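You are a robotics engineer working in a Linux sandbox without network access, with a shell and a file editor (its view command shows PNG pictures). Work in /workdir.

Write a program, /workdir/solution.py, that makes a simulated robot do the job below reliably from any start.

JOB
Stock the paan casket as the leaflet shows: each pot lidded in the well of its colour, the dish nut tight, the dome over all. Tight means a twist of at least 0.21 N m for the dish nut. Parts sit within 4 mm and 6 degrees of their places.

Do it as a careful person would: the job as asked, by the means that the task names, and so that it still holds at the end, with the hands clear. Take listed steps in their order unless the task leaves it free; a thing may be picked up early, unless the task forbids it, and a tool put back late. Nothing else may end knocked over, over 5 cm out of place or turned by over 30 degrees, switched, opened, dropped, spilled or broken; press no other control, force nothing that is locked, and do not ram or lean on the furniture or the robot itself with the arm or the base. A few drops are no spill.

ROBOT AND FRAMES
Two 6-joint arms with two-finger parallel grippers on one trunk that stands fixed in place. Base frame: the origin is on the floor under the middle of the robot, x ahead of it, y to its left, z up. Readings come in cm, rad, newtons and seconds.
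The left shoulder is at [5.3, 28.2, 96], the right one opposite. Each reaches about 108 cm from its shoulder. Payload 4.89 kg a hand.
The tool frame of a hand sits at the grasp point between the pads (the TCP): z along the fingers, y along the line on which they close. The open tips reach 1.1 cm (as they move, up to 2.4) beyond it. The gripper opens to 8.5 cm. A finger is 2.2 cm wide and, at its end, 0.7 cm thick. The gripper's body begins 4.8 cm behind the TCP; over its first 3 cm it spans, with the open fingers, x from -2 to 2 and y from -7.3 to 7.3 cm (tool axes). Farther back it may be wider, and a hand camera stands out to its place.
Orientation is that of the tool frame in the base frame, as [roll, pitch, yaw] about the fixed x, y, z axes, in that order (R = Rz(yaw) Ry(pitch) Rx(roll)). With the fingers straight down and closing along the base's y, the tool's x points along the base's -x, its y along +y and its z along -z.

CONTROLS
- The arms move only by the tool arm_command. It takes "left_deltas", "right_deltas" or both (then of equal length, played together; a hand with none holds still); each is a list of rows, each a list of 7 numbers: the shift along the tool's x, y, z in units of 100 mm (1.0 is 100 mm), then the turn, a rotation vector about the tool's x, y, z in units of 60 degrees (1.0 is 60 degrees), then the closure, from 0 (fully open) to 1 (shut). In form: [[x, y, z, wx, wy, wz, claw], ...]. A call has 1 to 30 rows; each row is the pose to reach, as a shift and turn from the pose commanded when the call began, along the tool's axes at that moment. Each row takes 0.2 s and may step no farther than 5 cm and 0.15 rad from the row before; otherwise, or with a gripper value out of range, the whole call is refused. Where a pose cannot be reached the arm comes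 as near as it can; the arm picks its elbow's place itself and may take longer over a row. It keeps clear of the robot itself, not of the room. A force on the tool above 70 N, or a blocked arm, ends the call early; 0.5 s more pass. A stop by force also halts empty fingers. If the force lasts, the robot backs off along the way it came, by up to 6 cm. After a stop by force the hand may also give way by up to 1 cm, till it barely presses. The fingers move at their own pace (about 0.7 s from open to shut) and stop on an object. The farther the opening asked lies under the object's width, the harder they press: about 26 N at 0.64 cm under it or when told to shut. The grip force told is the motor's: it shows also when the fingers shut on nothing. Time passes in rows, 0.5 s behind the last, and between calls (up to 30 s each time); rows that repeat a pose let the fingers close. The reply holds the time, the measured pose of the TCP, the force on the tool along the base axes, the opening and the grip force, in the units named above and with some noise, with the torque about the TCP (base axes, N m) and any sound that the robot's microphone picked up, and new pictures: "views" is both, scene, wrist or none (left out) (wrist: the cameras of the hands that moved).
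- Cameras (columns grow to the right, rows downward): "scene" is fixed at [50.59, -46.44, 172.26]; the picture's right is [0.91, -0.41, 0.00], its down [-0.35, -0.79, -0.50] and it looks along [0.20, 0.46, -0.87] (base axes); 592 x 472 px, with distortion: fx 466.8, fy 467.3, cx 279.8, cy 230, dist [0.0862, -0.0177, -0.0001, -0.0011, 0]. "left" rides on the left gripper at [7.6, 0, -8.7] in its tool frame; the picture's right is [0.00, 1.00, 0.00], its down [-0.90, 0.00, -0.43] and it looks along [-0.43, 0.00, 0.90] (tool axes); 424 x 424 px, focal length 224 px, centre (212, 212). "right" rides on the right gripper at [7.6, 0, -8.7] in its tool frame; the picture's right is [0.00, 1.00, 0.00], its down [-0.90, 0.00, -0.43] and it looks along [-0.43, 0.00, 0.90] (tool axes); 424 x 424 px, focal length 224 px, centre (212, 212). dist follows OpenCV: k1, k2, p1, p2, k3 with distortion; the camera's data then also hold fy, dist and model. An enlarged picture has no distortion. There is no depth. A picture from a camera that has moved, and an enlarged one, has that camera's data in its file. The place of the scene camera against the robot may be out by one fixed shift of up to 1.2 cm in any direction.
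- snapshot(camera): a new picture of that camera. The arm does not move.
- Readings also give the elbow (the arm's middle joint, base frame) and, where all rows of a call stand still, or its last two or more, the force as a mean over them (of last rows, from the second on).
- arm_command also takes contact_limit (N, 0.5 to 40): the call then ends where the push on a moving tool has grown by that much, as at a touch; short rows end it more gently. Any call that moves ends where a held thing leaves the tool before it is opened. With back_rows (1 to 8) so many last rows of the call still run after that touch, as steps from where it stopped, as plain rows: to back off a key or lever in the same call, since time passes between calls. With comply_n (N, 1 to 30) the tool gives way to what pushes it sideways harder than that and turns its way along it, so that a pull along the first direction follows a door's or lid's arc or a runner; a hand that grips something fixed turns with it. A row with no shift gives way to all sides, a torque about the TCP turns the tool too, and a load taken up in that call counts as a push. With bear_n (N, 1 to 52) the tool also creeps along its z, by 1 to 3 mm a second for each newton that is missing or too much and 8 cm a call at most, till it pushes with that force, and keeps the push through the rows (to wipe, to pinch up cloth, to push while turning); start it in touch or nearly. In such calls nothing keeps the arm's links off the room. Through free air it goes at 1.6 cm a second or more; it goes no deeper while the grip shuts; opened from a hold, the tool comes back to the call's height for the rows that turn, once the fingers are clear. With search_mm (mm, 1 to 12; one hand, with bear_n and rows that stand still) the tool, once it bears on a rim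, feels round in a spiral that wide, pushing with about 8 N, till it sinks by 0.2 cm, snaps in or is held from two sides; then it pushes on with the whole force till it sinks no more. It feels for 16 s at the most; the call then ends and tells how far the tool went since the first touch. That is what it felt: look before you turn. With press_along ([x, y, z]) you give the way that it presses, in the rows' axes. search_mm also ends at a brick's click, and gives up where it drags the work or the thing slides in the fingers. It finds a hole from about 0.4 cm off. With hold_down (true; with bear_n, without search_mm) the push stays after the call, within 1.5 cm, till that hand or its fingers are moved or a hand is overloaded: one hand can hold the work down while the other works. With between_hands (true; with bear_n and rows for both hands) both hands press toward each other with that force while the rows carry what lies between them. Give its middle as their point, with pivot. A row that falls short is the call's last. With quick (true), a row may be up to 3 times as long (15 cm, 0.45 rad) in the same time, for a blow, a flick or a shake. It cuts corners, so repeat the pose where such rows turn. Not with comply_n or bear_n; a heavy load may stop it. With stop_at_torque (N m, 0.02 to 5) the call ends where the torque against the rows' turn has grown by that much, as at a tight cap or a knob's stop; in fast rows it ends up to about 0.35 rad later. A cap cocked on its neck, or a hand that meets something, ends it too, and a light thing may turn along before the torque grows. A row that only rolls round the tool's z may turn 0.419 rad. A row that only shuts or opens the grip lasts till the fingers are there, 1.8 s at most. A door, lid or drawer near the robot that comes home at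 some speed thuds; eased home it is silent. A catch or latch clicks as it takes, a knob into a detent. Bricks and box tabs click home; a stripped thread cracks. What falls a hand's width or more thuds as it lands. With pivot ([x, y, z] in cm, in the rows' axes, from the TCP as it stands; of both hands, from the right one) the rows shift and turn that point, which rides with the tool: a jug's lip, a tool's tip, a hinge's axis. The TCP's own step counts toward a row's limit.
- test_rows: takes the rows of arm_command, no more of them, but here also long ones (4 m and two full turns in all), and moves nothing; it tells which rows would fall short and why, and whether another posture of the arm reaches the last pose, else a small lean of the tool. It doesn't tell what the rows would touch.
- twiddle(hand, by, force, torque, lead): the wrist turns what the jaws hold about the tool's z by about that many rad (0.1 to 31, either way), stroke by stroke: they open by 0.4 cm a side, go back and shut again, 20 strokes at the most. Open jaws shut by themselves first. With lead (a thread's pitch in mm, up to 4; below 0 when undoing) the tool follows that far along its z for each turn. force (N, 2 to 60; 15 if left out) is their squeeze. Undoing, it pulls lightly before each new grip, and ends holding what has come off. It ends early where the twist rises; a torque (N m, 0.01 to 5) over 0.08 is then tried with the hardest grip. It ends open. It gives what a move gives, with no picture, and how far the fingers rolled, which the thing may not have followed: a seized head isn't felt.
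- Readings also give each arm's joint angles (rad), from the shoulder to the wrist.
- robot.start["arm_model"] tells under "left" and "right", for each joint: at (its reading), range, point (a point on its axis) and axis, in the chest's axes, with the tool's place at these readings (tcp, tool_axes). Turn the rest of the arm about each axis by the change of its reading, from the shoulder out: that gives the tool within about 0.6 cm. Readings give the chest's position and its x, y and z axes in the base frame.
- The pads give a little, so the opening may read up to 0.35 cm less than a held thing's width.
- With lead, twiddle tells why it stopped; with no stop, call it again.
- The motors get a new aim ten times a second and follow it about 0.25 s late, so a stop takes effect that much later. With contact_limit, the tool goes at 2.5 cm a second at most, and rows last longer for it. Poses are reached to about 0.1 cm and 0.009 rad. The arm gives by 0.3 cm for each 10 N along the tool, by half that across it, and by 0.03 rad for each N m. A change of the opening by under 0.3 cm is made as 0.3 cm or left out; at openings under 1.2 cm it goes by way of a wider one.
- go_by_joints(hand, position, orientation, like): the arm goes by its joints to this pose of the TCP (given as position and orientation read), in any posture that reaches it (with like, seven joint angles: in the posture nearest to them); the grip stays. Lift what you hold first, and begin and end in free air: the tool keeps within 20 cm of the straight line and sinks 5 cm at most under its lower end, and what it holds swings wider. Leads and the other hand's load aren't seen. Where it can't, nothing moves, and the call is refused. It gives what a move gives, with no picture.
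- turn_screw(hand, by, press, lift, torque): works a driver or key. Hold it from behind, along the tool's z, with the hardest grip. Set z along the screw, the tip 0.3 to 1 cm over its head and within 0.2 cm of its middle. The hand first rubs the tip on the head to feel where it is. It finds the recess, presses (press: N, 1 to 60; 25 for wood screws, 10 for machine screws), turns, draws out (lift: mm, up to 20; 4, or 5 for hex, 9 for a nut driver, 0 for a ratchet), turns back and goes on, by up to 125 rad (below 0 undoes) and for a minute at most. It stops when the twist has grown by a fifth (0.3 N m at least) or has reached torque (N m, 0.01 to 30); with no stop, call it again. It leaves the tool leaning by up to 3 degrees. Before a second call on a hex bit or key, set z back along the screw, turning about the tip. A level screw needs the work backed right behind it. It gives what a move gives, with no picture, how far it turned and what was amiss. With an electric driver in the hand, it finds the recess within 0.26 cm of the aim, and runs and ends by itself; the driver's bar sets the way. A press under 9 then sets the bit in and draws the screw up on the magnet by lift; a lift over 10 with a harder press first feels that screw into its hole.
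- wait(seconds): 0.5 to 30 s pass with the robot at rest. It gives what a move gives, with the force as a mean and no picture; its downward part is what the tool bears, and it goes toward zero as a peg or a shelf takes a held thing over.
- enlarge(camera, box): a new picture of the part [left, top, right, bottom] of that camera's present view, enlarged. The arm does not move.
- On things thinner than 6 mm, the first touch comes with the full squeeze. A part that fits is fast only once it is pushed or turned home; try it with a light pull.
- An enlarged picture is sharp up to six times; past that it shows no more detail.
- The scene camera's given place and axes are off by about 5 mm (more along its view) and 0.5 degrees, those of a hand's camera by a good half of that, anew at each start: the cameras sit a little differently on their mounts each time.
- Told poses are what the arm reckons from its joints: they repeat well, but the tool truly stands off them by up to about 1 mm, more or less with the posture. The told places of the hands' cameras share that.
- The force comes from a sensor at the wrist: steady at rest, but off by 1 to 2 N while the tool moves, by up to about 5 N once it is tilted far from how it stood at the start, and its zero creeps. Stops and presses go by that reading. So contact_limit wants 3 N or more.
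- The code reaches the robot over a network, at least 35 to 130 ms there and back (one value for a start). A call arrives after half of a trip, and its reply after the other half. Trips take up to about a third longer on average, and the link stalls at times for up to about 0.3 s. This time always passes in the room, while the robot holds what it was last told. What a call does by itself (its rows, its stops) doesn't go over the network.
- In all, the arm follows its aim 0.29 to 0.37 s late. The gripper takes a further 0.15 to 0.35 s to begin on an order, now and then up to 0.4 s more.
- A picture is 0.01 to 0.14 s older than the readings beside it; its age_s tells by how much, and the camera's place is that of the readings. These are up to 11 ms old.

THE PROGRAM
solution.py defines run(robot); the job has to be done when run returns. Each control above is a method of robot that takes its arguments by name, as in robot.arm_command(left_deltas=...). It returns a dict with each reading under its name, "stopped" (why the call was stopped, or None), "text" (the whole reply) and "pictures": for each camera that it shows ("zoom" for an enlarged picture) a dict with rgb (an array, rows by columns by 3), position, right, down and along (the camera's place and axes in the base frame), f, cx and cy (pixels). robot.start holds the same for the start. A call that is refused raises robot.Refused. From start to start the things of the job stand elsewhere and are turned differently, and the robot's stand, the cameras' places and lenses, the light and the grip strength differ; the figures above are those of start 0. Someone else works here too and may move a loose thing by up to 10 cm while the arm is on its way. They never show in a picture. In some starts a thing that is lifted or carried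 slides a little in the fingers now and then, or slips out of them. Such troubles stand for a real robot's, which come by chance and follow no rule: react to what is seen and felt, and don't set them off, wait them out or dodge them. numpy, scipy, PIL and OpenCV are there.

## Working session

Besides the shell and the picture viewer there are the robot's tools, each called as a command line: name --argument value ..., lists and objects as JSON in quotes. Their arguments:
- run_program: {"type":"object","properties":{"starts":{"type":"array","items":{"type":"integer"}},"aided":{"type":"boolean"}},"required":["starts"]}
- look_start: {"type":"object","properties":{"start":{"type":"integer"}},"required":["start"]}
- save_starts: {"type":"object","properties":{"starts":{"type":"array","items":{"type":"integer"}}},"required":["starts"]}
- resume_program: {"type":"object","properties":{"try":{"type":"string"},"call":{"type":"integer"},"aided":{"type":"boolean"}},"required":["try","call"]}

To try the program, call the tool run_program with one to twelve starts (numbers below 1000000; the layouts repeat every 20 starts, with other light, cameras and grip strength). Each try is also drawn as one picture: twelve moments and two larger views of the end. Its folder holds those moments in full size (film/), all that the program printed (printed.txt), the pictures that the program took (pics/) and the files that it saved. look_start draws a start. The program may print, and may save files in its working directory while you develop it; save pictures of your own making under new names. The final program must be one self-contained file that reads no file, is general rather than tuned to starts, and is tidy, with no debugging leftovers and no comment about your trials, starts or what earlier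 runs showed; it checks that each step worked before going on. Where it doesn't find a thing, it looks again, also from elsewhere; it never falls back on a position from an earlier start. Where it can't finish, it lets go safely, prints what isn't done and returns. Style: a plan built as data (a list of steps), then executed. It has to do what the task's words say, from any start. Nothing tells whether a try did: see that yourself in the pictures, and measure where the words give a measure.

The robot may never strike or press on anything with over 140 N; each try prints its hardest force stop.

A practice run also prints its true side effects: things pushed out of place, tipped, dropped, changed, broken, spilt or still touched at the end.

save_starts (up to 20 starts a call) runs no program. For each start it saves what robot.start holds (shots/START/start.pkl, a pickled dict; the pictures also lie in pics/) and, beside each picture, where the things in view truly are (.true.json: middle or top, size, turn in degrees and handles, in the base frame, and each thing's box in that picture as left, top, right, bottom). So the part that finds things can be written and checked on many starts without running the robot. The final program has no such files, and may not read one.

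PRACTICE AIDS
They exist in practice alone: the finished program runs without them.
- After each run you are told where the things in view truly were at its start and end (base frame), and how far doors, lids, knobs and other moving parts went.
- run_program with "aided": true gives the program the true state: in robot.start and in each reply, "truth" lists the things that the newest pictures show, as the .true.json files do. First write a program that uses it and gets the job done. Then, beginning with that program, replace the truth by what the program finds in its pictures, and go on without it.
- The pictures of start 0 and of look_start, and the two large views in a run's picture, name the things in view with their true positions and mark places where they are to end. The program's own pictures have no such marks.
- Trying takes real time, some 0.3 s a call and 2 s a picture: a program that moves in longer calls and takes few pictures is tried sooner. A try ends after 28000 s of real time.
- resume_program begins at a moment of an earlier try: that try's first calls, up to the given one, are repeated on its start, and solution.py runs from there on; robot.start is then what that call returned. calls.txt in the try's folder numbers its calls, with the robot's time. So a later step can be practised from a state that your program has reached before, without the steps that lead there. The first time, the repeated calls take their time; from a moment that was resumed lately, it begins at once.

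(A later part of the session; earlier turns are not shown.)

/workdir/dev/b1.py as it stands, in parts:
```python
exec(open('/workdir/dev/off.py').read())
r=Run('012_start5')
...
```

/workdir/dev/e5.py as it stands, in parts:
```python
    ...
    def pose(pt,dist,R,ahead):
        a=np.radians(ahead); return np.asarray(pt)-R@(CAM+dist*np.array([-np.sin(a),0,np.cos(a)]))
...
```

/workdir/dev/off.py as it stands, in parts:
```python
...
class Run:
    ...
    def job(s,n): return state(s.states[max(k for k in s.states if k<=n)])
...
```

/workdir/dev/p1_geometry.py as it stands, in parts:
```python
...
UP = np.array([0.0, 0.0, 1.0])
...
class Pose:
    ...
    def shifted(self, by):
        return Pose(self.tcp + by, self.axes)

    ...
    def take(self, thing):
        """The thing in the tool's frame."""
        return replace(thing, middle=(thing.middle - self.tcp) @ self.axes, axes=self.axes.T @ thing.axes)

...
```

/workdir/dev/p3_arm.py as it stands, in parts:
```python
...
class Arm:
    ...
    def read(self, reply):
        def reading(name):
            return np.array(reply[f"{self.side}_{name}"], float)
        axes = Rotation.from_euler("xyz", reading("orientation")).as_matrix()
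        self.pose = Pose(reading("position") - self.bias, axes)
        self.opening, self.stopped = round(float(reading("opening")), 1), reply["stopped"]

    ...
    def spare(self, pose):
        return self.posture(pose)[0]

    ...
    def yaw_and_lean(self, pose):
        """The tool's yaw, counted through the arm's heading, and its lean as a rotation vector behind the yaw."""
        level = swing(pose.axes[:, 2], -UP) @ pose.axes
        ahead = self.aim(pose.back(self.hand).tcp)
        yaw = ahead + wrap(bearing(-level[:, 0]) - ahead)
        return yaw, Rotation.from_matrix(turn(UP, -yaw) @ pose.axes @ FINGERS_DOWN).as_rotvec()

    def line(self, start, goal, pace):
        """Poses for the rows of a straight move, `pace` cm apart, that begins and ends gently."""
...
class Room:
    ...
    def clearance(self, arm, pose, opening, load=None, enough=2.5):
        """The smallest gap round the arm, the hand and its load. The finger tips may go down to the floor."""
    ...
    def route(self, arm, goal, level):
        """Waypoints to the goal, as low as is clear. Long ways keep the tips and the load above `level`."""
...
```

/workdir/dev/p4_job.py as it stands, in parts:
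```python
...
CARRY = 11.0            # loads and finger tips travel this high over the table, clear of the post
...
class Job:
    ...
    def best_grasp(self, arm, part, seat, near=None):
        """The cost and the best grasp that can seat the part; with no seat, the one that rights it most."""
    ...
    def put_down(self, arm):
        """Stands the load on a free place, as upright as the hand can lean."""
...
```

```bash
cd /workdir/runs/014_start11; awk '/DROP ON/{c++} c>=1' log.txt | grep -v "opening\|  \. arm" | cut -c1-210 | head -110
```

```text
 179.2 #71    DROP ON PURPOSE <pot [ 70.12 -18.29  89.12] t30 s0.81 c[-0.37  0.78]> tray [75.24 -9.95 80.68]
 180.5 #72      SOUND ['heard: thud']
 182.0 #73    TROUBLE dropped on purpose
 182.0 #73  > recover
 182.9 #74   > find_tray
 189.7 #78    look right <tray [ 75.24 -10.09  80.81] t0 s0.75> moved [0.07 0.04 0.1 ]  | err [ 0.04 -0.19  0.21] tilt 0 yaw -98.0
 189.7 #78  > changes
 192.7 #80   changed [[ 69.37 -25.87  78.53] [ 68.17 -23.27  78.53] [ 71.97 -27.07  78.53] [ 66.37 -25.47  78.53] [134.57  10.13  78.53]] truth []
 192.7 #85    cand <pot [ 67.94 -24.22  78.29] t18 s0.81>  | err [ 0.04 -0.12  0.09] tilt 18 green 
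 192.7 #85    cand <pot [136.57  11.61  79.59] t28 s0.30>  | err [68.67 35.71  1.39] tilt 18 green 
 192.7 #85    cpu 8.7
 192.7 #85  > inspect <pot [ 67.94 -24.22  78.29] t18 s0.81>
 205.3 #87   identify <pot [ 68.   -24.19  78.21] t18 s0.86>  | err [ 0.1  -0.09  0.01] tilt 18 green  cpu 1
 205.3 #87    = <pot [ 68.   -24.19  78.21] t18 s0.86 c[-0.49  0.7 ]>  | err [ 0.1  -0.09  0.01] tilt 18 green 
 205.3 #87  grasp right <pot [ 55.8  -28.84  78.2 ] t18 s0.85 c[-0.57 -0.55]> [0.97 {right ([ 55.2  -28.84  80.07] yaw0 lean18) w4.0 lean0 bite2.0}] cpu 0.2
 205.3 #87  grasp right <pot [ 64.04 -24.34  78.23] t19 s0.83 c[0.98 0.02]> [1.73 {right ([ 64.04 -23.67  80.17] yaw1 lean19) w4.0 lean0 bite1.9}] cpu 0.3
 205.3 #87  grasp right <pot [ 68.   -24.19  78.21] t18 s0.86 c[-0.49  0.7 ]> [1.53 {right ([ 67.98 -23.56  80.13] yaw1 lean18) w4.0 lean0 bite1.9}] cpu 0.3
 205.3 #87  grasp right <pot [ 70.75 -56.26  78.37] t25 s0.80 c[0.69 0.67]> [1.50 {right ([ 70.77 -57.07  80.15] yaw-89 lean25) w4.0 lean0 bite2.0}] cpu 0.3
 205.3 #87  grasp right <pot [ 56.15 -36.09  78.29] t21 s0.85 c[0.03 0.01]> [1.00 {right ([ 55.46 -36.09  80.12] yaw0 lean21) w4.0 lean0 bite2.0}] cpu 0.1
 205.3 #87  > pick <pot [ 55.8  -28.84  78.2 ] t18 s0.85 c[-0.57 -0.55]> {right ([ 55.2  -28.84  80.07] yaw0 lean18) w4.0 lean0 bite2.0} seat:pot0
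 214.4 #91   look right <pot [ 55.79 -28.89  78.19] t18 s0.83 c[-0.57 -0.55]> moved [-0.01 -0.04 -0.01]  | err [ 0.09 -0.09 -0.01] tilt 18 blue p
 214.4 #91   grasp right <pot [ 55.79 -28.89  78.19] t18 s0.83 c[-0.57 -0.55]> [0.99 {right ([ 55.2  -28.89  80.06] yaw1 lean18) w4.0 lean0 bite2.0}] cpu 0.1
 228.7 #97   load <pot [ 55.75 -28.99  89.16] t18 s0.80 c[-0.57 -0.55]> in hand [-0.02 -0.12  1.95] [ 0.   -0.01 -1.  ] o 4.0  | err [ 0.05 -0.09  0.06] tilt 18 blue p
 228.7 #97  > place right seat:pot0
 233.6 #99    load <pot [77.34 -5.78 88.87] t0 s0.77 c[-0.57 -0.55]> in hand [-0.02 -0.12  1.96] [ 0.   -0.01 -1.  ] o 4.0  | err [ 0.04 -0.08  0.07] tilt 0 blue p
 233.6 #100    look right <tray [ 77.83 -10.14  80.64] t0 s0.13> moved [ 2.58 -0.06 -0.17]  | err [ 8.73 -3.54  0.04] tilt 0 yaw -99.0
 233.6 #100    > find_tray
 249.5 #106     look left <tray [69.09 -6.61 80.75] t0 s0.80> moved [ 0.03  0.03 -0.05]  | err [-0.01 -0.01  0.15] tilt 0 yaw -99.0
 261.6 #109    DROP ON PURPOSE <pot [69.22 -6.09 90.02] t31 s0.77 c[-0.57 -0.55]> tray [69.09 -6.61 80.75]
 264.4 #111    TROUBLE dropped on purpose
 264.4 #111  > recover
 265.4 #112   > find_tray
 282.4 #119    look left <tray [69.1  -6.61 80.75] t0 s0.75> moved [0.05 0.03 0.  ]  | err [ 0.   -0.01  0.15] tilt 0 yaw -99.0
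 282.4 #119  > changes
 291.2 #122   changed [[65.78 -2.04 78.53] [ 54.78 -28.84  78.53] [67.98 -0.24 78.53] [63.18 -3.24 78.53] [68.38 -3.24 78.53]] truth [('blue pot', [67.3, -0.8, 78.7], 165)]
 291.2 #127    cand <pot [64.12 -5.12 81.88] t161 s0.40>  | err [-3.18 -4.32  3.18] tilt 165 blue p
 291.2 #127    cand <pot [70.75 -2.84 78.71] t46 s0.23>  | err [ 3.45 -2.04  0.01] tilt 165 blue p
 291.2 #127    cpu 14.3
 291.2 #127  > inspect <pot [70.75 -2.84 78.71] t46 s0.23>
 309.4 #129   identify <lid [71.06 -2.21 77.6 ] t32 s0.30>  | err [ 5.56 -7.81 -0.4 ] tilt 0  cpu 13
 330.0 #132   identify <pot [71.61 -3.1  78.76] t10 s0.37>  | err [ 4.31 -2.3   0.06] tilt 165 blue p cpu 13
 330.0 #132    = None 
 330.0 #132  > inspect <pot [64.12 -5.12 81.88] t161 s0.40>
 345.9 #134   identify <nut [61.54 -4.65 77.59] t62 s0.40>  | err [-14.96  46.85   0.09] tilt 0  cpu 12
 366.5 #137   identify <nut [67.46 -7.76 81.47] t90 s0.37>  | err [-9.04 43.74  3.97] tilt 0  cpu 13
 366.5 #137    = None 
 366.5 #137  > scan right [70.11 -5.93 91.77] 18.87 5
 384.3 #139    cand <pot [ 64.27 -15.45  78.45] t77 s0.35>  | err [0.47 8.75 0.25] tilt 19 red po
 384.3 #139    cand <pot [ 90.82 -24.2   78.86] t138 s0.32>  | err [22.92 -0.1   0.66] tilt 18 green 
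 384.3 #139    cand <pot [ 91.25 -14.86  78.84] t124 s0.30>  | err [23.35  9.24  0.64] tilt 18 green 
 384.3 #139    cand <pot [87.37 -6.38 78.8 ] t122 s0.26>  | err [20.07 -5.58  0.1 ] tilt 165 blue p
 384.3 #139    cand <pot [ 87.35 -10.35  78.82] t122 s0.23>  | err [20.05 -9.55  0.12] tilt 165 blue p
 384.3 #139    cand <pot [89.66 -2.5  78.89] t122 s0.22>  | err [22.36 -1.7   0.19] tilt 165 blue p
 384.3 #139    cpu 7.2
 384.3 #139  > inspect <pot [ 64.27 -15.45  78.45] t77 s0.35>
 396.8 #141   identify <nut [ 62.05 -18.69  76.94] t138 s0.26>  | err [-14.45  32.81  -0.56] tilt 0  cpu 13
 414.0 #143   identify <nut [ 64.92 -15.63  83.63] t94 s0.23>  | err [-11.58  35.87   6.13] tilt 0  cpu 13
 414.0 #143    = None 
 414.0 #143  > scan right [ 67.09 -39.98  80.96] 0 5
 430.4 #145    cand <pot [ 91.04 -21.31  78.66] t110 s0.32>  | err [23.14  2.79  0.46] tilt 18 green 
 430.4 #145    cand <pot [ 87.54 -20.5   78.68] t59 s0.29>  | err [19.64  3.6   0.48] tilt 18 green 
 430.4 #145    cand <pot [ 94.65 -24.97  78.26] t90 s0.28>  | err [26.75 -0.87  0.06] tilt 18 green 
 430.4 #145    cand <pot [ 87.44 -12.07  78.83] t117 s0.24>  | err [19.54 12.03  0.63] tilt 18 green 
 430.4 #145    cand <pot [ 87.1  -26.61  78.85] t124 s0.23>  | err [19.2  -2.51  0.65] tilt 18 green 
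 430.4 #145    cand <pot [ 87.3  -16.83  78.86] t128 s0.23>  | err [19.4   7.27  0.66] tilt 18 green 
 430.4 #145    cand <pot [ 90.81 -24.98  78.83] t125 s0.22>  | err [22.91 -0.88  0.63] tilt 18 green 
 430.4 #145    cpu 4.5
 430.4 #145  > scan left [67.09 20.02 80.96] 0 5
 441.6 #148    cand <pot [63.47  1.8  78.72] t53 s0.44>  | err [-3.83  2.6   0.02] tilt 165 blue p
 441.6 #148    cand <pot [87.99 -7.11 78.83] t127 s0.29>  | err [20.69 -6.31  0.13] tilt 165 blue p
 441.6 #148    cand <pot [90.76 -0.75 78.26] t99 s0.21>  | err [23.46  0.05 -0.44] tilt 165 blue p
 441.6 #148    cpu 5.1
 441.6 #148  > inspect <pot [63.47  1.8  78.72] t53 s0.44>
 450.9 #150   identify <nut [63.42 -1.55 79.84] t100 s0.40>  | err [-13.08  49.95   2.34] tilt 0  cpu 12
 467.2 #152   identify <nut [62.83 -0.38 78.3 ] t107 s0.39>  | err [-13.67  51.12   0.8 ] tilt 0  cpu 13
 467.2 #152    = None 
 467.2 #152  > scan right [ 67.09 -39.98  80.96] -35 18
 488.1 #155    cand <pot [ 89.2  -22.55  79.87] t135 s0.45>  | err [21.3   1.55  1.67] tilt 18 green 
 488.1 #155    cand <pot [ 86.6  -25.7   78.71] t50 s0.30>  | err [18.7  -1.6   0.51] tilt 18 green 
 488.1 #155    cand <pot [ 93.17 -29.3   77.52] t71 s0.27>  | err [25.27 -5.2  -0.68] tilt 18 green 
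 488.1 #155    cand <pot [ 80.   -50.16  78.88] t127 s0.23>  | err [9.4  6.04 0.58] tilt 25 yellow
 488.1 #155    cpu 3.6
 488.1 #155  > scan left [67.09 20.02 80.96] 35 18
 498.9 #158    cand <pot [81.77 40.01 77.93] t133 s0.42>  | err [14.47 40.81 -0.77] tilt 165 blue p
 498.9 #158    cand <pot [70.44 45.4  77.83] t127 s0.38>  | err [ 3.14 46.2  -0.87] tilt 165 blue p
 498.9 #158    cand <pot [80.03 43.04 78.7 ] t45 s0.29>  | err [12.73 43.84 -0.  ] tilt 165 blue p
 498.9 #158    cand <pot [75.25 52.21 77.93] t134 s0.23>  | err [ 7.95 53.01 -0.77] tilt 165 blue p
 498.9 #158    cpu 3.6
 498.9 #158  > inspect <pot [70.44 45.4  77.83] t127 s0.38>
 506.5 #160   identify <nut [73.58 45.58 77.33] t42 s0.18>  | err [-2.92 97.08 -0.17] tilt 0  cpu 8
 506.5 #160    = None 
 506.5 #160  > inspect <pot [81.77 40.01 77.93] t133 s0.42>
 517.4 #162   identify <nut [84.68 39.29 78.72] t69 s0.19>  | err [ 8.18 90.79  1.22] tilt 0  cpu 4
 517.4 #162    = None 
 517.4 #162  > inspect <pot [ 89.2  -22.55  79.87] t135 s0.45>
 530.0 #165   identify <nut [ 86.98 -23.35  79.63] t124 s0.36>  | err [10.48 28.15  2.13] tilt 0  cpu 4
 538.0 #167   identify <nut [ 88.72 -18.69  81.21] t102 s0.30>  | err [12.22 32.81  3.71] tilt 0  cpu 4
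 538.0 #167    = None 
 538.0 #167  > scan right [ 70.09 -15.98  80.96] 20 8
 546.8 #169    cand <pot [ 67.8  -16.57  78.54] t78 s0.47>  | err [-0.1   7.53  0.34] tilt 18 green 
 546.8 #169    cand <pot [ 62.5  -14.72  78.72] t65 s0.41>  | err [-1.3   9.48  0.52] tilt 19 red po
 546.8 #169    cand <pot [92.52 -4.51 78.27] t93 s0.32>  | err [25.22 -3.71 -0.43] tilt 165 blue p
 546.8 #169    cand <pot [ 91.34 -11.92  78.88] t122 s0.32>  | err [23.44 12.18  0.68] tilt 18 green 
 546.8 #169    cand <pot [ 88.25 -27.36  78.7 ] t60 s0.30>  | err [20.35 -3.26  0.5 ] tilt 18 green 
 546.8 #169    cand <pot [ 86.83 -21.63  78.66] t45 s0.30>  | err [18.93  2.47  0.46] tilt 18 green 
 546.8 #169    cand <pot [ 90.4  -24.65  78.84] t124 s0.30>  | err [22.5  -0.55  0.64] tilt 18 green 
 546.8 #169    cand <pot [ 89.22 -18.98  78.67] t59 s0.26>  | err [21.32  5.12  0.47] tilt 18 green 
 546.8 #169    cand <pot [ 87.21 -12.71  78.52] t51 s0.25>  | err [19.31 11.39  0.32] tilt 18 green 
 546.8 #169    cand <pot [87.11 -5.85 78.88] t126 s0.24>  | err [19.81 -5.05  0.18] tilt 165 blue p
 546.8 #169    cand <pot [ 94.18 -17.29  78.25] t90 s0.24>  | err [26.28  6.81  0.05] tilt 18 green 
```

```bash
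cd /workdir/runs/014_start9; awk '/DROP ON/{c++} c>=2' log.txt | cut -c1-230 | sed -n 71,110p; cd ../014_start11; grep -n "inspect\|  = \|grasp\|TROUBLE\|lay_as" log.txt | cut -c1-200 | sed -n '/ 546/,$p' | head -50; ls v*changes* 
```

```text
 487.6 #218   look right <tray [82.49  1.88 80.69] t0 s0.76> moved [ 0.01 -0.02  0.02] 
 487.6 #218  grasp right <pot [73.2  -7.94 77.78] t179 s0.73 c[0.15 0.07]> [inf None] cpu 0.0
 487.6 #218  grasp left <pot [73.2  -7.94 77.78] t179 s0.73 c[0.15 0.07]> [inf None] cpu 0.0
 487.6 #218  grasp right <pot [ 82.29 -33.28  79.11] t89 s0.72 c[-0.67 -0.63]> [inf None] cpu 0.1
 487.6 #218  grasp left <pot [ 82.29 -33.28  79.11] t89 s0.72 c[-0.67 -0.63]> [inf None] cpu 0.0
 487.6 #218  > lay_aside <pot [73.2  -7.94 77.78] t179 s0.73 c[0.15 0.07]>
 487.6 #218   grasp right <pot [73.2  -7.94 77.78] t179 s0.73 c[0.15 0.07]> [6.83 {right ([72.52 -8.08 78.87] yaw10 lean30) w4.0 lean-150 bite1.4}] cpu 0.1
 487.6 #218   grasp left <pot [73.2  -7.94 77.78] t179 s0.73 c[0.15 0.07]> [6.80 {left ([72.64 -7.55 78.87] yaw-36 lean30) w4.0 lean-150 bite1.4}] cpu 0.1
 487.6 #218   > pick <pot [73.2  -7.94 77.78] t179 s0.73 c[0.15 0.07]> {left ([72.64 -7.55 78.87] yaw-36 lean30) w4.0 lean-150 bite1.4} None
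 502.4 #223    look left <pot [73.25 -8.06 77.77] t179 s0.71 c[0.15 0.07]> moved [ 0.04 -0.12 -0.01] 
 502.4 #223    grasp left <pot [73.25 -8.06 77.77] t179 s0.71 c[0.15 0.07]> [6.88 {left ([72.7  -7.61 78.85] yaw-40 lean31) w4.0 lean-150 bite1.4}] cpu 0.1
 508.3 #225      . arm_command [[contact_limit 6]] [71.98, -6.93, 80.31] F [-1.3, -0.7, -0.8] T [0.09, -0.13, 0.09] o 4.89  
 511.2 #226      . arm_command [[contact_limit 3.50]] [72.65, -7.63, 78.9] F [-1.1, -0.7, -0.6] T [0.11, -0.07, 0.11] o 4.89  
 513.1 #227      opening 0.00 -> 4.0
 516.4 #229    load <pot [73.26 -8.12 88.8 ] t179 s0.69 c[0.15 0.07]> in hand [0.   0.02 1.33] [0.5  0.   0.86] o 4.0  | err [ 0.06 -0.02  0.1 ] tilt 180 white 
 516.4 #229   > put_down left
 516.4 #229    TROUBLE there is no clear way for the arm
 516.4 #229  > recover
 517.6 #230     opening 0.00 -> 4.0
 517.6 #230   > put_down left
 517.6 #230    TROUBLE there is no clear way for the arm
 517.6 #230  > recover
 518.6 #231     opening 0.00 -> 4.0
 518.6 #231   > put_down left
 518.6 #231    TROUBLE there is no clear way for the arm
 518.6 #231  > recover
 519.6 #232     opening 0.00 -> 4.0
 519.6 #232   > put_down left
 519.6 #232    TROUBLE there is no clear way for the arm
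 519.6 #232  > recover
 520.6 #233     opening 0.00 -> 4.0
 520.6 #233   > put_down left
 520.6 #233    TROUBLE there is no clear way for the arm
 520.6 #233  > recover
 521.6 #234     opening 0.00 -> 4.0
 521.6 #234   > put_down left
 521.6 #234    TROUBLE there is no clear way for the arm
 521.6 #234  > recover
 522.6 #235     opening 0.00 -> 4.0
 522.6 #235   > put_down left
v0085_changes.jpg
v0127_changes.jpg
```

```bash
cd /workdir/runs/014_start11; cat ../../mont.py; ls v01[23]*; ls film
```

```text
import sys,cv2,numpy as np
# mont.py out cols size files...
out,cols,size=sys.argv[1],int(sys.argv[2]),int(sys.argv[3])
ims=[]
for f in sys.argv[4:]:
    rot=f.endswith('@'); f=f.rstrip('@')
    im=cv2.imread(f)
    if rot: im=im[::-1,::-1]
    k=size/max(im.shape[:2]); im=cv2.resize(im,None,fx=k,fy=k,interpolation=cv2.INTER_CUBIC if k>1 else cv2.INTER_AREA)
    c=np.zeros((size,size,3),np.uint8); c[:im.shape[0],:im.shape[1]]=im[:size,:size]
    cv2.putText(c,f.split('/')[-1][:-4],(3,12),0,0.4,(0,255,255),1); ims.append(c)
while len(ims)%cols: ims.append(np.zeros_like(ims[0]))
cv2.imwrite(out,np.vstack([np.hstack(ims[i:i+cols]) for i in range(0,len(ims),cols)]))
v0127_changes.jpg
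v0129_id.jpg
v0132_id.jpg
v0134_id.jpg
v0137_id.jpg
v0139_scan.jpg
00_0s.png
01_40s.png
02_64s.png
03_123s.png
04_161s.png
05_229s.png
06_288s.png
07_430s.png
08_557s.png
09_787s.png
10_942s.png
11_1101s.png
```

```bash
cd /workdir/runs/014_start11; python ../../mont.py /tmp/m.png 4 400 v0127_changes.jpg v0129_id.jpg v0132_id.jpg v0134_id.jpg v0137_id.jpg v0150_id.jpg v0152_id.jpg film/07_430s.png; grep  "inspect\|  = \|grasp\|TROUBLE\|lay_as" log.txt | cut -c1-200 | tail -42 | head -30
```

```text
 955.0 #245  grasp right <pot [67.41 -1.01 78.71] t165 s0.58 c[ 0.16 -0.6 ]> [inf None] cpu 0.0
 955.0 #245  grasp left <pot [67.41 -1.01 78.71] t165 s0.58 c[ 0.16 -0.6 ]> [inf None] cpu 0.0
 955.0 #245  > lay_aside <pot [67.41 -1.01 78.71] t165 s0.58 c[ 0.16 -0.6 ]>
 955.0 #245   grasp right <pot [67.41 -1.01 78.71] t165 s0.58 c[ 0.16 -0.6 ]> [inf None] cpu 0.3
 955.0 #245   grasp left <pot [67.41 -1.01 78.71] t165 s0.58 c[ 0.16 -0.6 ]> [inf None] cpu 0.3
 955.0 #245   TROUBLE the pot can't be taken as it lies
 978.2 #253  grasp right <pot [67.41 -1.01 78.71] t165 s0.58 c[ 0.16 -0.6 ]> [inf None] cpu 0.0
 978.2 #253  grasp left <pot [67.41 -1.01 78.71] t165 s0.58 c[ 0.16 -0.6 ]> [inf None] cpu 0.0
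 978.2 #253  > lay_aside <pot [67.41 -1.01 78.71] t165 s0.58 c[ 0.16 -0.6 ]>
 978.2 #253   grasp right <pot [67.41 -1.01 78.71] t165 s0.58 c[ 0.16 -0.6 ]> [inf None] cpu 0.2
 978.2 #253   grasp left <pot [67.41 -1.01 78.71] t165 s0.58 c[ 0.16 -0.6 ]> [inf None] cpu 0.3
 978.2 #253   TROUBLE the pot can't be taken as it lies
1001.0 #261  grasp right <pot [67.41 -1.01 78.71] t165 s0.58 c[ 0.16 -0.6 ]> [inf None] cpu 0.0
1001.0 #261  grasp left <pot [67.41 -1.01 78.71] t165 s0.58 c[ 0.16 -0.6 ]> [inf None] cpu 0.0
1001.0 #261  > lay_aside <pot [67.41 -1.01 78.71] t165 s0.58 c[ 0.16 -0.6 ]>
1001.0 #261   grasp right <pot [67.41 -1.01 78.71] t165 s0.58 c[ 0.16 -0.6 ]> [inf None] cpu 0.3
1001.0 #261   grasp left <pot [67.41 -1.01 78.71] t165 s0.58 c[ 0.16 -0.6 ]> [inf None] cpu 0.3
1001.0 #261   TROUBLE the pot can't be taken as it lies
1024.0 #269  grasp right <pot [67.41 -1.01 78.71] t165 s0.58 c[ 0.16 -0.6 ]> [inf None] cpu 0.0
1024.0 #269  grasp left <pot [67.41 -1.01 78.71] t165 s0.58 c[ 0.16 -0.6 ]> [inf None] cpu 0.0
1024.0 #269  > lay_aside <pot [67.41 -1.01 78.71] t165 s0.58 c[ 0.16 -0.6 ]>
1024.0 #269   grasp right <pot [67.41 -1.01 78.71] t165 s0.58 c[ 0.16 -0.6 ]> [inf None] cpu 0.2
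1024.0 #269   grasp left <pot [67.41 -1.01 78.71] t165 s0.58 c[ 0.16 -0.6 ]> [inf None] cpu 0.2
1024.0 #269   TROUBLE the pot can't be taken as it lies
1046.9 #277  grasp right <pot [67.41 -1.01 78.71] t165 s0.58 c[ 0.16 -0.6 ]> [inf None] cpu 0.0
1046.9 #277  grasp left <pot [67.41 -1.01 78.71] t165 s0.58 c[ 0.16 -0.6 ]> [inf None] cpu 0.0
1046.9 #277  > lay_aside <pot [67.41 -1.01 78.71] t165 s0.58 c[ 0.16 -0.6 ]>
1046.9 #277   grasp right <pot [67.41 -1.01 78.71] t165 s0.58 c[ 0.16 -0.6 ]> [inf None] cpu 0.3
1046.9 #277   grasp left <pot [67.41 -1.01 78.71] t165 s0.58 c[ 0.16 -0.6 ]> [inf None] cpu 0.3
1046.9 #277   TROUBLE the pot can't be taken as it lies
```

View /tmp/m.png

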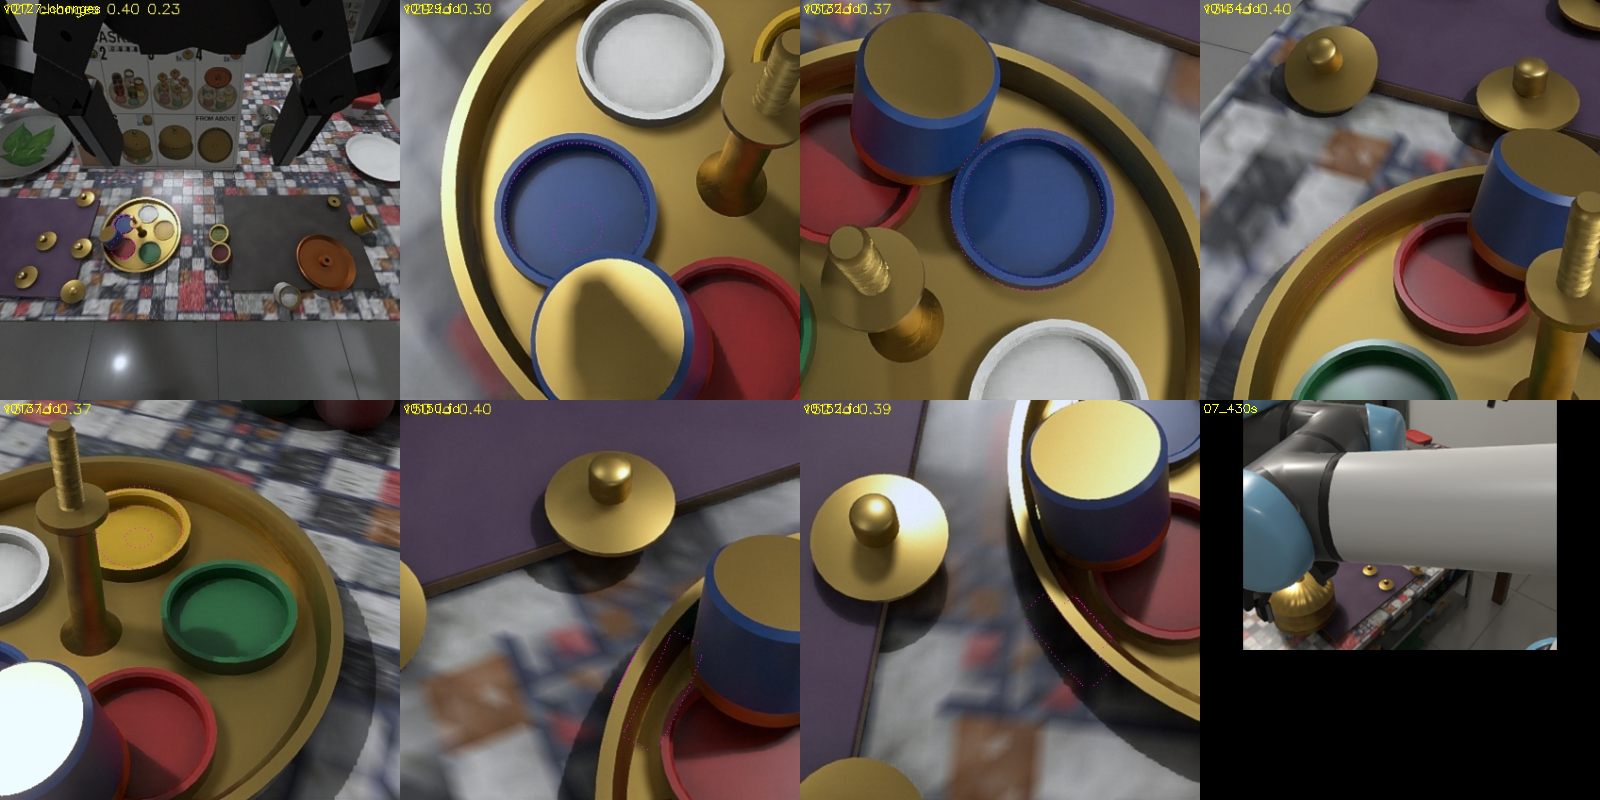

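```bash
cd /workdir/runs/014_start4; grep -v "opening\|  \. arm\|look \|load <" log.txt | awk '/DROP ON/{c=24} c-->0' | cut -c1-200 | head -130
```

```text
 193.2 #77    DROP ON PURPOSE <pot [76.52 -7.19 88.74] t6 s0.81 c[0.97 0.05]> tray [82.26 -1.03 80.73]
 196.2 #79    TROUBLE dropped on purpose
 196.2 #79  > recover
 197.1 #80   > find_tray
 214.9 #88  > changes
 227.3 #93   changed [[ 73.28 -12.35  78.58] [ 70.28 -21.15  78.58] [ 70.68 -13.55  78.58] [ 75.48 -10.55  78.58] [ 75.88 -13.55  78.58]] truth [('red pot', [74.3, -12.3, 78.0], 89)]
 227.3 #98    cand <pot [ 74.22 -12.14  78.21] t89 s0.60>  | err [-0.08  0.16  0.21] tilt 89 red po
 227.3 #98    cpu 6.6
 227.3 #98  > inspect <pot [ 74.22 -12.14  78.21] t89 s0.60>
 237.9 #100   identify <pot [ 74.28 -12.16  78.14] t89 s0.79>  | err [-0.02  0.14  0.14] tilt 89 red po cpu 1
 242.6 #102   identify <pot [ 74.25 -12.18  78.09] t89 s0.69 c[ 0.96 -0.  ]>  | err [-0.05  0.12  0.09] tilt 89 red po cpu 1
 242.6 #102    = <pot [ 74.25 -12.18  78.09] t89 s0.69 c[ 0.92 -0.02]>  | err [-0.05  0.12  0.09] tilt 89 red po
 242.6 #102  grasp right <pot [ 66.88 -44.63  78.47] t28 s0.77 c[0.7  0.65]> [1.75 {right ([ 65.71 -44.75  80.24] yaw6 lean38) w4.0 lean10 bite1.8}] cpu 0.2
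 242.6 #102  grasp right <pot [ 70.75 -37.56  78.61] t0 s0.79 c[0.24 0.19]> [1.20 {right ([ 70.53 -37.53  80.73] yaw-8 lean10) w4.0 lean10 bite1.8}] cpu 0.2
 242.6 #102  grasp right <pot [ 78.11 -18.14  78.56] t0 s0.78 c[-0.51 -0.59]> [0.71 {right ([ 78.11 -18.14  80.52] yaw8 lean0) w4.0 lean0 bite2.0}] cpu 0.1
 242.6 #102  grasp right <pot [ 74.25 -12.18  78.09] t89 s0.69 c[ 0.92 -0.02]> [4.96 {right ([ 72.65 -13.02  79.67] yaw49 lean33) w4.0 lean-60 bite0.8}] cpu 0.2
 242.6 #102  grasp right <pot [ 85.16 -39.47  78.58] t0 s0.82 c[-0.6   0.69]> [0.96 {right ([ 85.16 -39.47  80.54] yaw-23 lean0) w4.0 lean0 bite2.0}] cpu 0.2
 242.6 #102  > pick <pot [ 78.11 -18.14  78.56] t0 s0.78 c[-0.51 -0.59]> {right ([ 78.11 -18.14  80.52] yaw8 lean0) w4.0 lean0 bite2.0} seat:pot2
 250.3 #106   grasp right <pot [ 78.08 -18.14  78.53] t0 s0.77 c[-0.51 -0.59]> [0.71 {right ([ 78.08 -18.14  80.48] yaw8 lean0) w4.0 lean0 bite2.0}] cpu 0.1
 264.4 #112  > place right seat:pot2
 270.7 #117     = line_up ([78.33  2.1  80.21] yaw-24 lean0)
 279.4 #119     = lower -0.05
 284.9 #123  > confirm right <pot [78.42  2.16 78.24] t0 s0.70 c[-0.51 -0.59]> seat:pot2
 287.6 #126  grasp right <pot [ 66.88 -44.63  78.47] t28 s0.77 c[0.7  0.65]> [1.75 {right ([ 65.71 -44.75  80.24] yaw6 lean38) w4.0 lean10 bite1.8}] cpu 0.2
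 529.1 #240    DROP ON PURPOSE <lid [77.35  7.63 88.51] t18 s0.70> tray [82.26 -0.95 80.77]
 530.4 #241      SOUND ['heard: thud']
 531.8 #242    TROUBLE dropped on purpose
 531.8 #242  > recover
 532.7 #243   > find_tray
 550.8 #250  > changes
 560.7 #253   changed [[76.36  8.91 78.13] [66.76 19.91 78.13] [77.76  6.31 78.13] [79.16  9.71 78.13] [63.96 19.11 78.13]] truth []
 560.7 #258    cand <lid [77.29  8.67 77.25] t1 s0.76>  | err [-0.01  0.07 -0.05] tilt 0 
 560.7 #258    cpu 13.3
 560.7 #258  > inspect <lid [77.29  8.67 77.25] t1 s0.76>
 577.8 #260   identify <lid [77.39  8.65 77.28] t0 s0.77>  | err [ 0.09  0.05 -0.02] tilt 0  cpu 1
 582.4 #262   identify <lid [77.34  8.63 77.31] t0 s0.75>  | err [0.04 0.03 0.01] tilt 0  cpu 1
 582.4 #262    = <lid [77.34  8.63 77.31] t0 s0.75>  | err [0.04 0.03 0.01] tilt 0 
 582.4 #262  grasp left <lid [77.34  8.63 77.31] t0 s0.75> [1.30 {left ([77.34  8.63 79.78] yaw-60 lean0) w1.3 lean0 bite1.0}] cpu 0.1
 582.4 #262  > pick <lid [77.34  8.63 77.31] t0 s0.75> {left ([77.34  8.63 79.78] yaw-60 lean0) w1.3 lean0 bite1.0} seat:lid2
 591.5 #266   grasp left <lid [77.35  8.6  77.27] t0 s0.79> [1.33 {left ([77.35  8.6  79.73] yaw-60 lean0) w1.3 lean0 bite1.0}] cpu 0.1
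 605.2 #272  > place left seat:lid2
 611.1 #277     = line_up ([78.49  2.05 83.07] yaw-24 lean0)
 618.7 #279     = lower -0.12
 624.0 #283  > confirm left <lid [78.58  2.09 80.52] t1 s0.55> seat:lid2
 626.9 #286  grasp left <lid [69.46 44.98 78.07] t0 s0.77> [1.22 {left ([69.46 44.98 80.54] yaw-0 lean0) w1.3 lean0 bite1.0}] cpu 0.2
 626.9 #286  grasp left <lid [84.73 26.97 78.09] t0 s0.79> [1.55 {left ([84.73 26.97 80.56] yaw89 lean0) w1.3 lean0 bite1.0}] cpu 0.3
 626.9 #286  grasp left <lid [77.29 25.66 78.08] t0 s0.78> [1.35 {left ([77.29 25.66 80.55] yaw43 lean0) w1.3 lean0 bite1.0}] cpu 0.2
 626.9 #286  grasp left <lid [82.84 16.27 77.72] t22 s0.76> [1.99 {left ([82.87 15.37 80.01] yaw-88 lean22) w1.3 lean0 bite1.0}] cpu 0.3
 718.0 #322    DROP ON PURPOSE <lid [77.68 11.02 88.49] t27 s0.69> tray [82.2  -0.91 80.74]
 719.3 #323      SOUND ['heard: thud']
 720.8 #324    TROUBLE dropped on purpose
 720.8 #324  > recover
 721.7 #325   > find_tray
 738.5 #331  > changes
 748.2 #334   changed [[79.23 12.6  78.13] [70.43 38.   78.13] [73.23 38.8  78.13] [76.43 13.4  78.13] [82.03 11.8  78.13]] truth [('pot lid', [80.1, 12.3, 77.2], 133)]
 748.2 #339    cand <lid [80.16 12.3  77.16] t133 s0.68>  | err [ 0.06 -0.   -0.04] tilt 133 
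 748.2 #339    cand <lid [74.46 35.57 79.78] t58 s0.25>  | err [-2.74  9.97  1.78] tilt 0 
 748.2 #339    cpu 14.0
 748.2 #339  > inspect <lid [80.16 12.3  77.16] t133 s0.68>
 765.9 #341   identify <lid [79.9  12.18 77.51] t133 s0.60>  | err [-0.2  -0.12  0.31] tilt 133  cpu 5
 774.6 #343   identify <lid [80.1  12.19 77.4 ] t133 s0.68>  | err [ 0.   -0.11  0.2 ] tilt 133  cpu 1
 774.6 #343    = <lid [80.1  12.19 77.4 ] t133 s0.68>  | err [ 0.   -0.11  0.2 ] tilt 133 
 774.6 #343  grasp left <lid [84.73 26.97 78.09] t0 s0.79> [1.54 {left ([84.73 26.97 80.56] yaw89 lean0) w1.3 lean0 bite1.0}] cpu 0.3
 774.6 #343  grasp left <lid [77.29 25.66 78.08] t0 s0.78> [1.34 {left ([77.29 25.66 80.55] yaw43 lean0) w1.3 lean0 bite1.0}] cpu 0.2
 774.6 #343  grasp left <lid [82.84 16.27 77.72] t22 s0.76> [2.22 {left ([82.87 15.37 80.01] yaw76 lean22) w1.3 lean0 bite1.0}] cpu 0.3
 774.6 #343  grasp left <lid [80.1  12.19 77.4 ] t133 s0.68> [inf None] cpu 0.0
 774.6 #343  grasp right <lid [80.1  12.19 77.4 ] t133 s0.68> [inf None] cpu 0.0
 774.6 #343  > pick <lid [77.29 25.66 78.08] t0 s0.78> {left ([77.29 25.66 80.55] yaw43 lean0) w1.3 lean0 bite1.0} seat:lid1
 784.6 #347   grasp left <lid [77.27 25.71 78.03] t0 s0.78> [1.34 {left ([77.27 25.71 80.5 ] yaw43 lean0) w1.3 lean0 bite1.0}] cpu 0.2
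 798.2 #353  > place left seat:lid1
 806.6 #358     = line_up ([83.98  3.48 83.15] yaw-66 lean1)
 814.1 #360     = lower -0.08
1081.8 #483    DROP ON PURPOSE <dish [79.83 -0.42 87.99] t4 s0.70> tray [82.29 -1.06 80.71]
1084.5 #485    TROUBLE dropped on purpose
1084.5 #485  > recover
1088.7 #487   > find_tray
1096.4 #491  > changes
1100.0 #493   changed [[67.44 -0.95 77.68] [ 81.04 -30.55  77.68] [75.44  0.45 77.68] [68.84  7.05 77.68] [66.04 -8.95 77.68]] truth []
1100.0 #498    cand <dish [67.31 -0.5  76.87] t0 s0.79>  | err [-0.09  0.1   0.07] tilt 0 
1100.0 #498    cand <dish [72.44 10.97 83.82] t60 s0.40>  | err [ 5.04 11.57  7.02] tilt 0 
1100.0 #498    cand <dish [80.19  3.23 84.15] t71 s0.22>  | err [12.79  3.83  7.35] tilt 0 
1100.0 #498    cpu 8.6
1100.0 #498  > inspect <dish [67.31 -0.5  76.87] t0 s0.79>
1112.6 #500   identify <dish [67.4  -0.46 76.83] t0 s0.79>  | err [0.   0.14 0.03] tilt 0  cpu 1
1117.2 #502   identify <dish [67.38 -0.4  76.85] t0 s0.77>  | err [-0.02  0.2   0.05] tilt 0  cpu 1
1117.2 #502    = <dish [67.38 -0.4  76.85] t0 s0.77>  | err [-0.02  0.2   0.05] tilt 0 
1117.2 #502  grasp right <dish [67.38 -0.4  76.85] t0 s0.77> [1.38 {right ([67.38 -0.4  78.93] yaw24 lean0) w2.2 lean0 bite1.2}] cpu 0.3
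1117.2 #502  > pick <dish [67.38 -0.4  76.85] t0 s0.77> {right ([67.38 -0.4  78.93] yaw24 lean0) w2.2 lean0 bite1.2} seat:dish
1125.1 #506   grasp right <dish [67.38 -0.45 76.81] t0 s0.79> [1.40 {right ([67.38 -0.45 78.89] yaw24 lean0) w2.2 lean0 bite1.2}] cpu 0.2
1138.7 #512  > place right seat:dish
1144.8 #517     = line_up ([82.27 -1.01 85.36] yaw19 lean0)
1154.1 #520     = lower 0.00
1159.8 #524  > confirm right <dish [82.25 -0.87 83.24] t0 s0.70> seat:dish
1161.9 #527  STEP screw the nut on tight
1161.9 #527  grasp right <nut [ 80.37 -42.    77.56] t0 s0.78> [0.74 {right ([ 80.37 -42.    79.45] yaw-10 lean0) w2.8 lean0 bite1.1}] cpu 0.1
1161.9 #527  > pick <nut [ 80.37 -42.    77.56] t0 s0.78> {right ([ 80.37 -42.    79.45] yaw-10 lean0) w2.8 lean0 bite1.1} seat:nut
1189.2 #538    DROP ON PURPOSE <nut [82.47 -2.42 87.58] t8 s0.64> tray [82.25 -0.92 80.73]
1192.3 #540    TROUBLE dropped on purpose
1192.3 #540  > recover
1193.2 #541   > find_tray
1233.8 #554  > changes
1243.4 #557   changed [[83.54 -1.35 77.58] [81.54 -1.15 77.58] [85.34 -0.55 77.58] [85.14 -2.55 77.58] [114.94 -38.15  77.58]] truth [('dish nut', [81.8, -4.1, 83.4], 180)]
1243.4 #562    cand <nut [81.58 -4.04 83.74] t179 s0.57>  | err [-0.22  0.06  0.34] tilt 180 
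1243.4 #562    cpu 22.6
1243.4 #562  > inspect <nut [81.58 -4.04 83.74] t179 s0.57>
1269.8 #564   identify <nut [81.81 -3.94 83.46] t179 s0.63>  | err [0.01 0.16 0.06] tilt 180  cpu 1
1274.7 #566   identify <nut [81.79 -3.91 83.51] t180 s0.61>  | err [-0.01  0.19  0.11] tilt 180  cpu 15
1274.7 #566    = <nut [81.79 -3.91 83.51] t180 s0.61>  | err [-0.01  0.19  0.11] tilt 180 
1274.7 #566  grasp right <nut [81.79 -3.91 83.51] t180 s0.61> [inf None] cpu 0.0
1274.7 #566  grasp left <nut [81.79 -3.91 83.51] t180 s0.61> [inf None] cpu 0.0
1274.7 #566  > lay_aside <nut [81.79 -3.91 83.51] t180 s0.61>
1274.7 #566   grasp right <nut [81.79 -3.91 83.51] t180 s0.61> [inf None] cpu 0.2
1274.7 #566   grasp left <nut [81.79 -3.91 83.51] t180 s0.61> [inf None] cpu 0.2
1274.7 #566   TROUBLE the nut can't be taken as it lies
1274.7 #566  > recover
1274.7 #566   > find_tray
1330.3 #579  grasp right <nut [81.79 -3.91 83.51] t180 s0.61> [inf None] cpu 0.0
1330.3 #579  grasp left <nut [81.79 -3.91 83.51] t180 s0.61> [inf None] cpu 0.0
1330.3 #579  > lay_aside <nut [81.79 -3.91 83.51] t180 s0.61>
1330.3 #579   grasp right <nut [81.79 -3.91 83.51] t180 s0.61> [inf None] cpu 0.2
```

```bash
cd /workdir/runs; for d in 009* 010* 011* 012* 014*; do [ -f $d/log.txt ] && grep -B7 "slipped from\|TROUBLE.*left the\|held thing" $d/log.txt | grep -v "opening" | grep "load <\|TROUBLE\|> place\|line_up\|SOUND\|held thing" | cut -c1-150 | sed "s/^/$d /" | head -16; done | head -90
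```

```text
010_start12  282.7 #97   load <pot [ 57.32 -50.13  88.77] t0 s0.74 c[-0.44 -0.5 ]> in hand [-0.08  0.05  2.01] [ 0.01  0.   -1.  ] o 4.0  | err [-0.08  0.07 -0.13
010_start12  282.7 #97  > place right seat:pot4
010_start12  288.4 #98      . arm_command [] [83.28, -3.21, 90.78] F [-0.3, 0.2, 0.1] T [-0.06, -0.05, -0.01] o 2.15 stopped in row 24 (right hand): the held thin
010_start12  288.4 #98    TROUBLE the right arm fell short of its goal (stopped in row 24 (right hand): the held thing left the tool; the commanded pose is now th
010_start12  288.4 #98  > recover the right arm fell short of its goal (stopped in row 24 (right hand): the held thing left the tool; the commanded pose is now th
010_start12  940.4 #350     . arm_command [] [62.34, -22.72, 89.93] F [-0.7, 0.4, -0.2] T [-0.05, -0.09, -0.02] o 0.93 stopped in row 11 (right hand): the held th
010_start12  940.4 #350   TROUBLE the lift was stopped (stopped in row 11 (right hand): the held thing left the tool; the commanded pose is now the measured one) 
010_start12  940.4 #350  > recover the lift was stopped (stopped in row 11 (right hand): the held thing left the tool; the commanded pose is now the measured one)
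012_start13  616.9 #277     . arm_command [] [76.56, 19.85, 91.01] F [0.9, 0.0, -1.1] T [0.05, 0.14, 0.05] o 0.0 stopped in row 13 (left hand): the held thing lef
012_start13  616.9 #277   TROUBLE the lift was stopped (stopped in row 13 (left hand): the held thing left the tool; the commanded pose is now the measured one)
012_start13  693.4 #300    load <lid [67.3  19.8  87.93] t133 s0.75> in hand [ 0.26 -0.04  2.18] [0.96 0.   0.27] o 4.1  | err [-0.1  -0.    0.03] tilt 133 
012_start13  699.0 #301      . arm_command [] [61.63, 21.13, 90.31] F [1.7, 0.9, -1.0] T [-0.09, 0.23, 0.1] o 0.77 stopped in row 23 (left hand): the held thing l
012_start13  699.0 #301    TROUBLE the left arm fell short of its goal (stopped in row 23 (left hand): the held thing left the tool; the commanded pose is now the
012_start13  856.5 #341     . arm_command [] [58.66, 13.93, 90.18] F [-0.9, 0.2, -0.9] T [-0.03, -0.1, 0.0] o 0.0 stopped in row 12 (left hand): the held thing le
012_start13  856.5 #341   TROUBLE the lift was stopped (stopped in row 12 (left hand): the held thing left the tool; the commanded pose is now the measured one)
012_start2  675.4 #327     . arm_command [] [67.9, 19.11, 83.52] F [0.2, -0.2, 0.0] T [0.07, 0.01, 0.01] o 0.0 stopped in row 7 (left hand): the held thing left 
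012_start2  675.4 #327   TROUBLE the lift was stopped (stopped in row 7 (left hand): the held thing left the tool; the commanded pose is now the measured one)
012_start5  205.5 #81   load <pot [ 68.47 -25.66  88.68] t1 s0.80 c[-0.6  -0.58]> in hand [-0.    0.07  1.98] [-0.01 -0.01 -1.  ] o 4.0  | err [ 0.07  0.14 -0.02
012_start5  205.5 #81  > place right seat:pot2
012_start5  209.1 #82      . arm_command [] [79.97, -2.0, 90.81] F [-0.5, -0.6, -0.3] T [0.1, -0.09, 0.0] o 2.91 stopped in row 14 (right hand): the held thing l
012_start5  209.1 #82    TROUBLE the right arm fell short of its goal (stopped in row 14 (right hand): the held thing left the tool; the commanded pose is now th
012_start5  731.5 #231   load <pot [ 84.98 -43.89  88.68] t0 s0.75 c[-0.64  0.66]> in hand [-0.    0.06  2.  ] [-0.01 -0.   -1.  ] o 4.0  | err [ 0.08  0.11 -0.0
012_start5  731.5 #231  > place right seat:pot4
012_start5  734.2 #232      . arm_command [] [85.1, -24.41, 90.68] F [-0.5, -0.9, -0.1] T [0.13, -0.05, -0.01] o 1.6 stopped in row 10 (right hand): the held thi
012_start5  734.2 #232    TROUBLE the right arm fell short of its goal (stopped in row 10 (right hand): the held thing left the tool; the commanded pose is now t
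```

```bash
cd /workdir/dev; export OMP_NUM_THREADS=1 OPENBLAS_NUM_THREADS=1; cat > /tmp/d1.py <<'E'
exec(open('/workdir/dev/off.py').read())
r=Run('014_start9'); print(sorted(r.states)); job=r.job(229)
arm=job.arms[1]
part=[p for p in job.loose if p.tilt>170][0]
g=job.best_grasp(arm,part,None)[1]
job.loose.remove(part); job.vacated.append(part)
arm.load=g.pose.take(part); arm.grip=g.grip; arm.pose=g.pose.shifted(11*UP); arm.opening=4.0; arm.asked=0
def travel(a,goal,opening=None):
    room=job.room()
    print('start',a.pose.tcp,a.yaw_and_lean(a.pose),'goal',goal.tcp,a.yaw_and_lean(goal),a.spare(goal))
    for p in a.line(a.pose,goal,2.5): print(p.tcp,'%.1f %.1f'%(room.clearance(a,p,4.0,a.load),a.spare(p)))
    print(room.route(a,goal,job.table+CARRY)); raise SystemExit
job.travel=travel
job.put_down(arm)
E
python /tmp/d1.py 2>&1 | tail -50; cd ../runs/014_start4; grep -B12 "no clear way" log.txt | cut -c1-200;  grep -B12 "didn't close" log.txt | cut -c1-200
```

```text
Traceback (most recent call last):
  File "/tmp/d1.py", line 1, in <module>
    exec(open('/workdir/dev/off.py').read())
    ~~~~^^^^^^^^^^^^^^^^^^^^^^^^^^^^^^^^^^^^
  File "<string>", line 4, in <module>
ModuleNotFoundError: No module named 'util'
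 917.6 #415   > pick <lid [80.1  12.19 77.4 ] t133 s0.68> {right ([79.82 12.04 79.14] yaw27 lean28) w4.2 lean-105 bite0.7} None
 932.4 #420    look right <lid [79.85 12.24 77.49] t132 s0.71> moved [-0.25  0.06  0.09]  | err [-0.25 -0.06  0.29] tilt 133 
 932.4 #420    grasp right <lid [79.85 12.24 77.49] t132 s0.71> [4.66 {right ([79.59 12.11 79.24] yaw27 lean27) w4.2 lean-105 bite0.7}] cpu 0.0
 938.3 #422      . arm_command [[contact_limit 6]] [78.73, 11.7, 80.8] F [-0.9, -0.4, 0.9] T [0.02, -0.09, 0.0] o 5.04  
 941.3 #423      . arm_command [[contact_limit 3.50]] [79.43, 12.03, 79.19] F [-0.7, -0.4, 1.1] T [0.03, -0.09, 0.04] o 5.04  
 943.2 #424      opening 0.00 -> 4.1
 946.5 #426    load <lid [80.08 12.55 88.04] t133 s0.73> in hand [0.26 0.1  2.13] [ 0.96 -0.02  0.28] o 4.1  | err [0.08 0.15 0.04] tilt 133 
 946.5 #426   > put_down right
 958.4 #429      . arm_command [[contact_limit 6]] [67.79, 6.56, 81.2] F [-0.2, 0.2, 0.8] T [0.11, 0.02, 0.03] o 4.12  
 963.2 #430      . arm_command [[contact_limit 4]] [67.79, 6.58, 78.74] F [-0.5, 0.3, 1.1] T [0.13, 0.02, 0.04] o 4.12 stopped in row 21 (right hand): the force on the tool changed by as much as was a
 964.4 #431      opening 5.06 -> 5.0
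 968.1 #432  > changes
 968.1 #432   TROUBLE there is no clear way for the arm
 626.9 #286   look left <tray [82.26 -1.03 80.71] t0 s0.65> moved [-0.03 -0.02  0.02]  | err [-0.04  0.07  0.11] tilt 0 yaw -21.0
 626.9 #286  grasp left <lid [69.46 44.98 78.07] t0 s0.77> [1.22 {left ([69.46 44.98 80.54] yaw-0 lean0) w1.3 lean0 bite1.0}] cpu 0.2
 626.9 #286  grasp left <lid [84.73 26.97 78.09] t0 s0.79> [1.55 {left ([84.73 26.97 80.56] yaw89 lean0) w1.3 lean0 bite1.0}] cpu 0.3
 626.9 #286  grasp left <lid [77.29 25.66 78.08] t0 s0.78> [1.35 {left ([77.29 25.66 80.55] yaw43 lean0) w1.3 lean0 bite1.0}] cpu 0.2
 626.9 #286  grasp left <lid [82.84 16.27 77.72] t22 s0.76> [1.99 {left ([82.87 15.37 80.01] yaw-88 lean22) w1.3 lean0 bite1.0}] cpu 0.3
 626.9 #286  > pick <lid [69.46 44.98 78.07] t0 s0.77> {left ([69.46 44.98 80.54] yaw-0 lean0) w1.3 lean0 bite1.0} seat:lid1
 635.7 #290   look left <lid [69.46 44.96 78.02] t1 s0.76> moved [ 0.   -0.02 -0.05]  | err [ 0.06 -0.04  0.02] tilt 0 
 635.7 #290   grasp left <lid [69.46 44.96 78.02] t1 s0.76> [1.22 {left ([69.46 44.96 80.49] yaw-0 lean0) w1.3 lean0 bite1.0}] cpu 0.1
 641.6 #292     . arm_command [[contact_limit 6]] [69.49, 44.99, 82.3] F [-0.2, -1.2, 0.1] T [0.17, -0.02, 0.01] o 2.68  
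 644.7 #293     . arm_command [[contact_limit 3.50]] [69.46, 45.04, 80.46] F [-0.3, -0.9, 0.1] T [0.12, -0.04, 0.04] o 2.68  
 646.0 #294     opening 0.00 -> 0.0
 647.5 #295     opening 2.74 -> 2.7
 647.5 #295   TROUBLE the fingers didn't close on a part 1.34 cm wide
```

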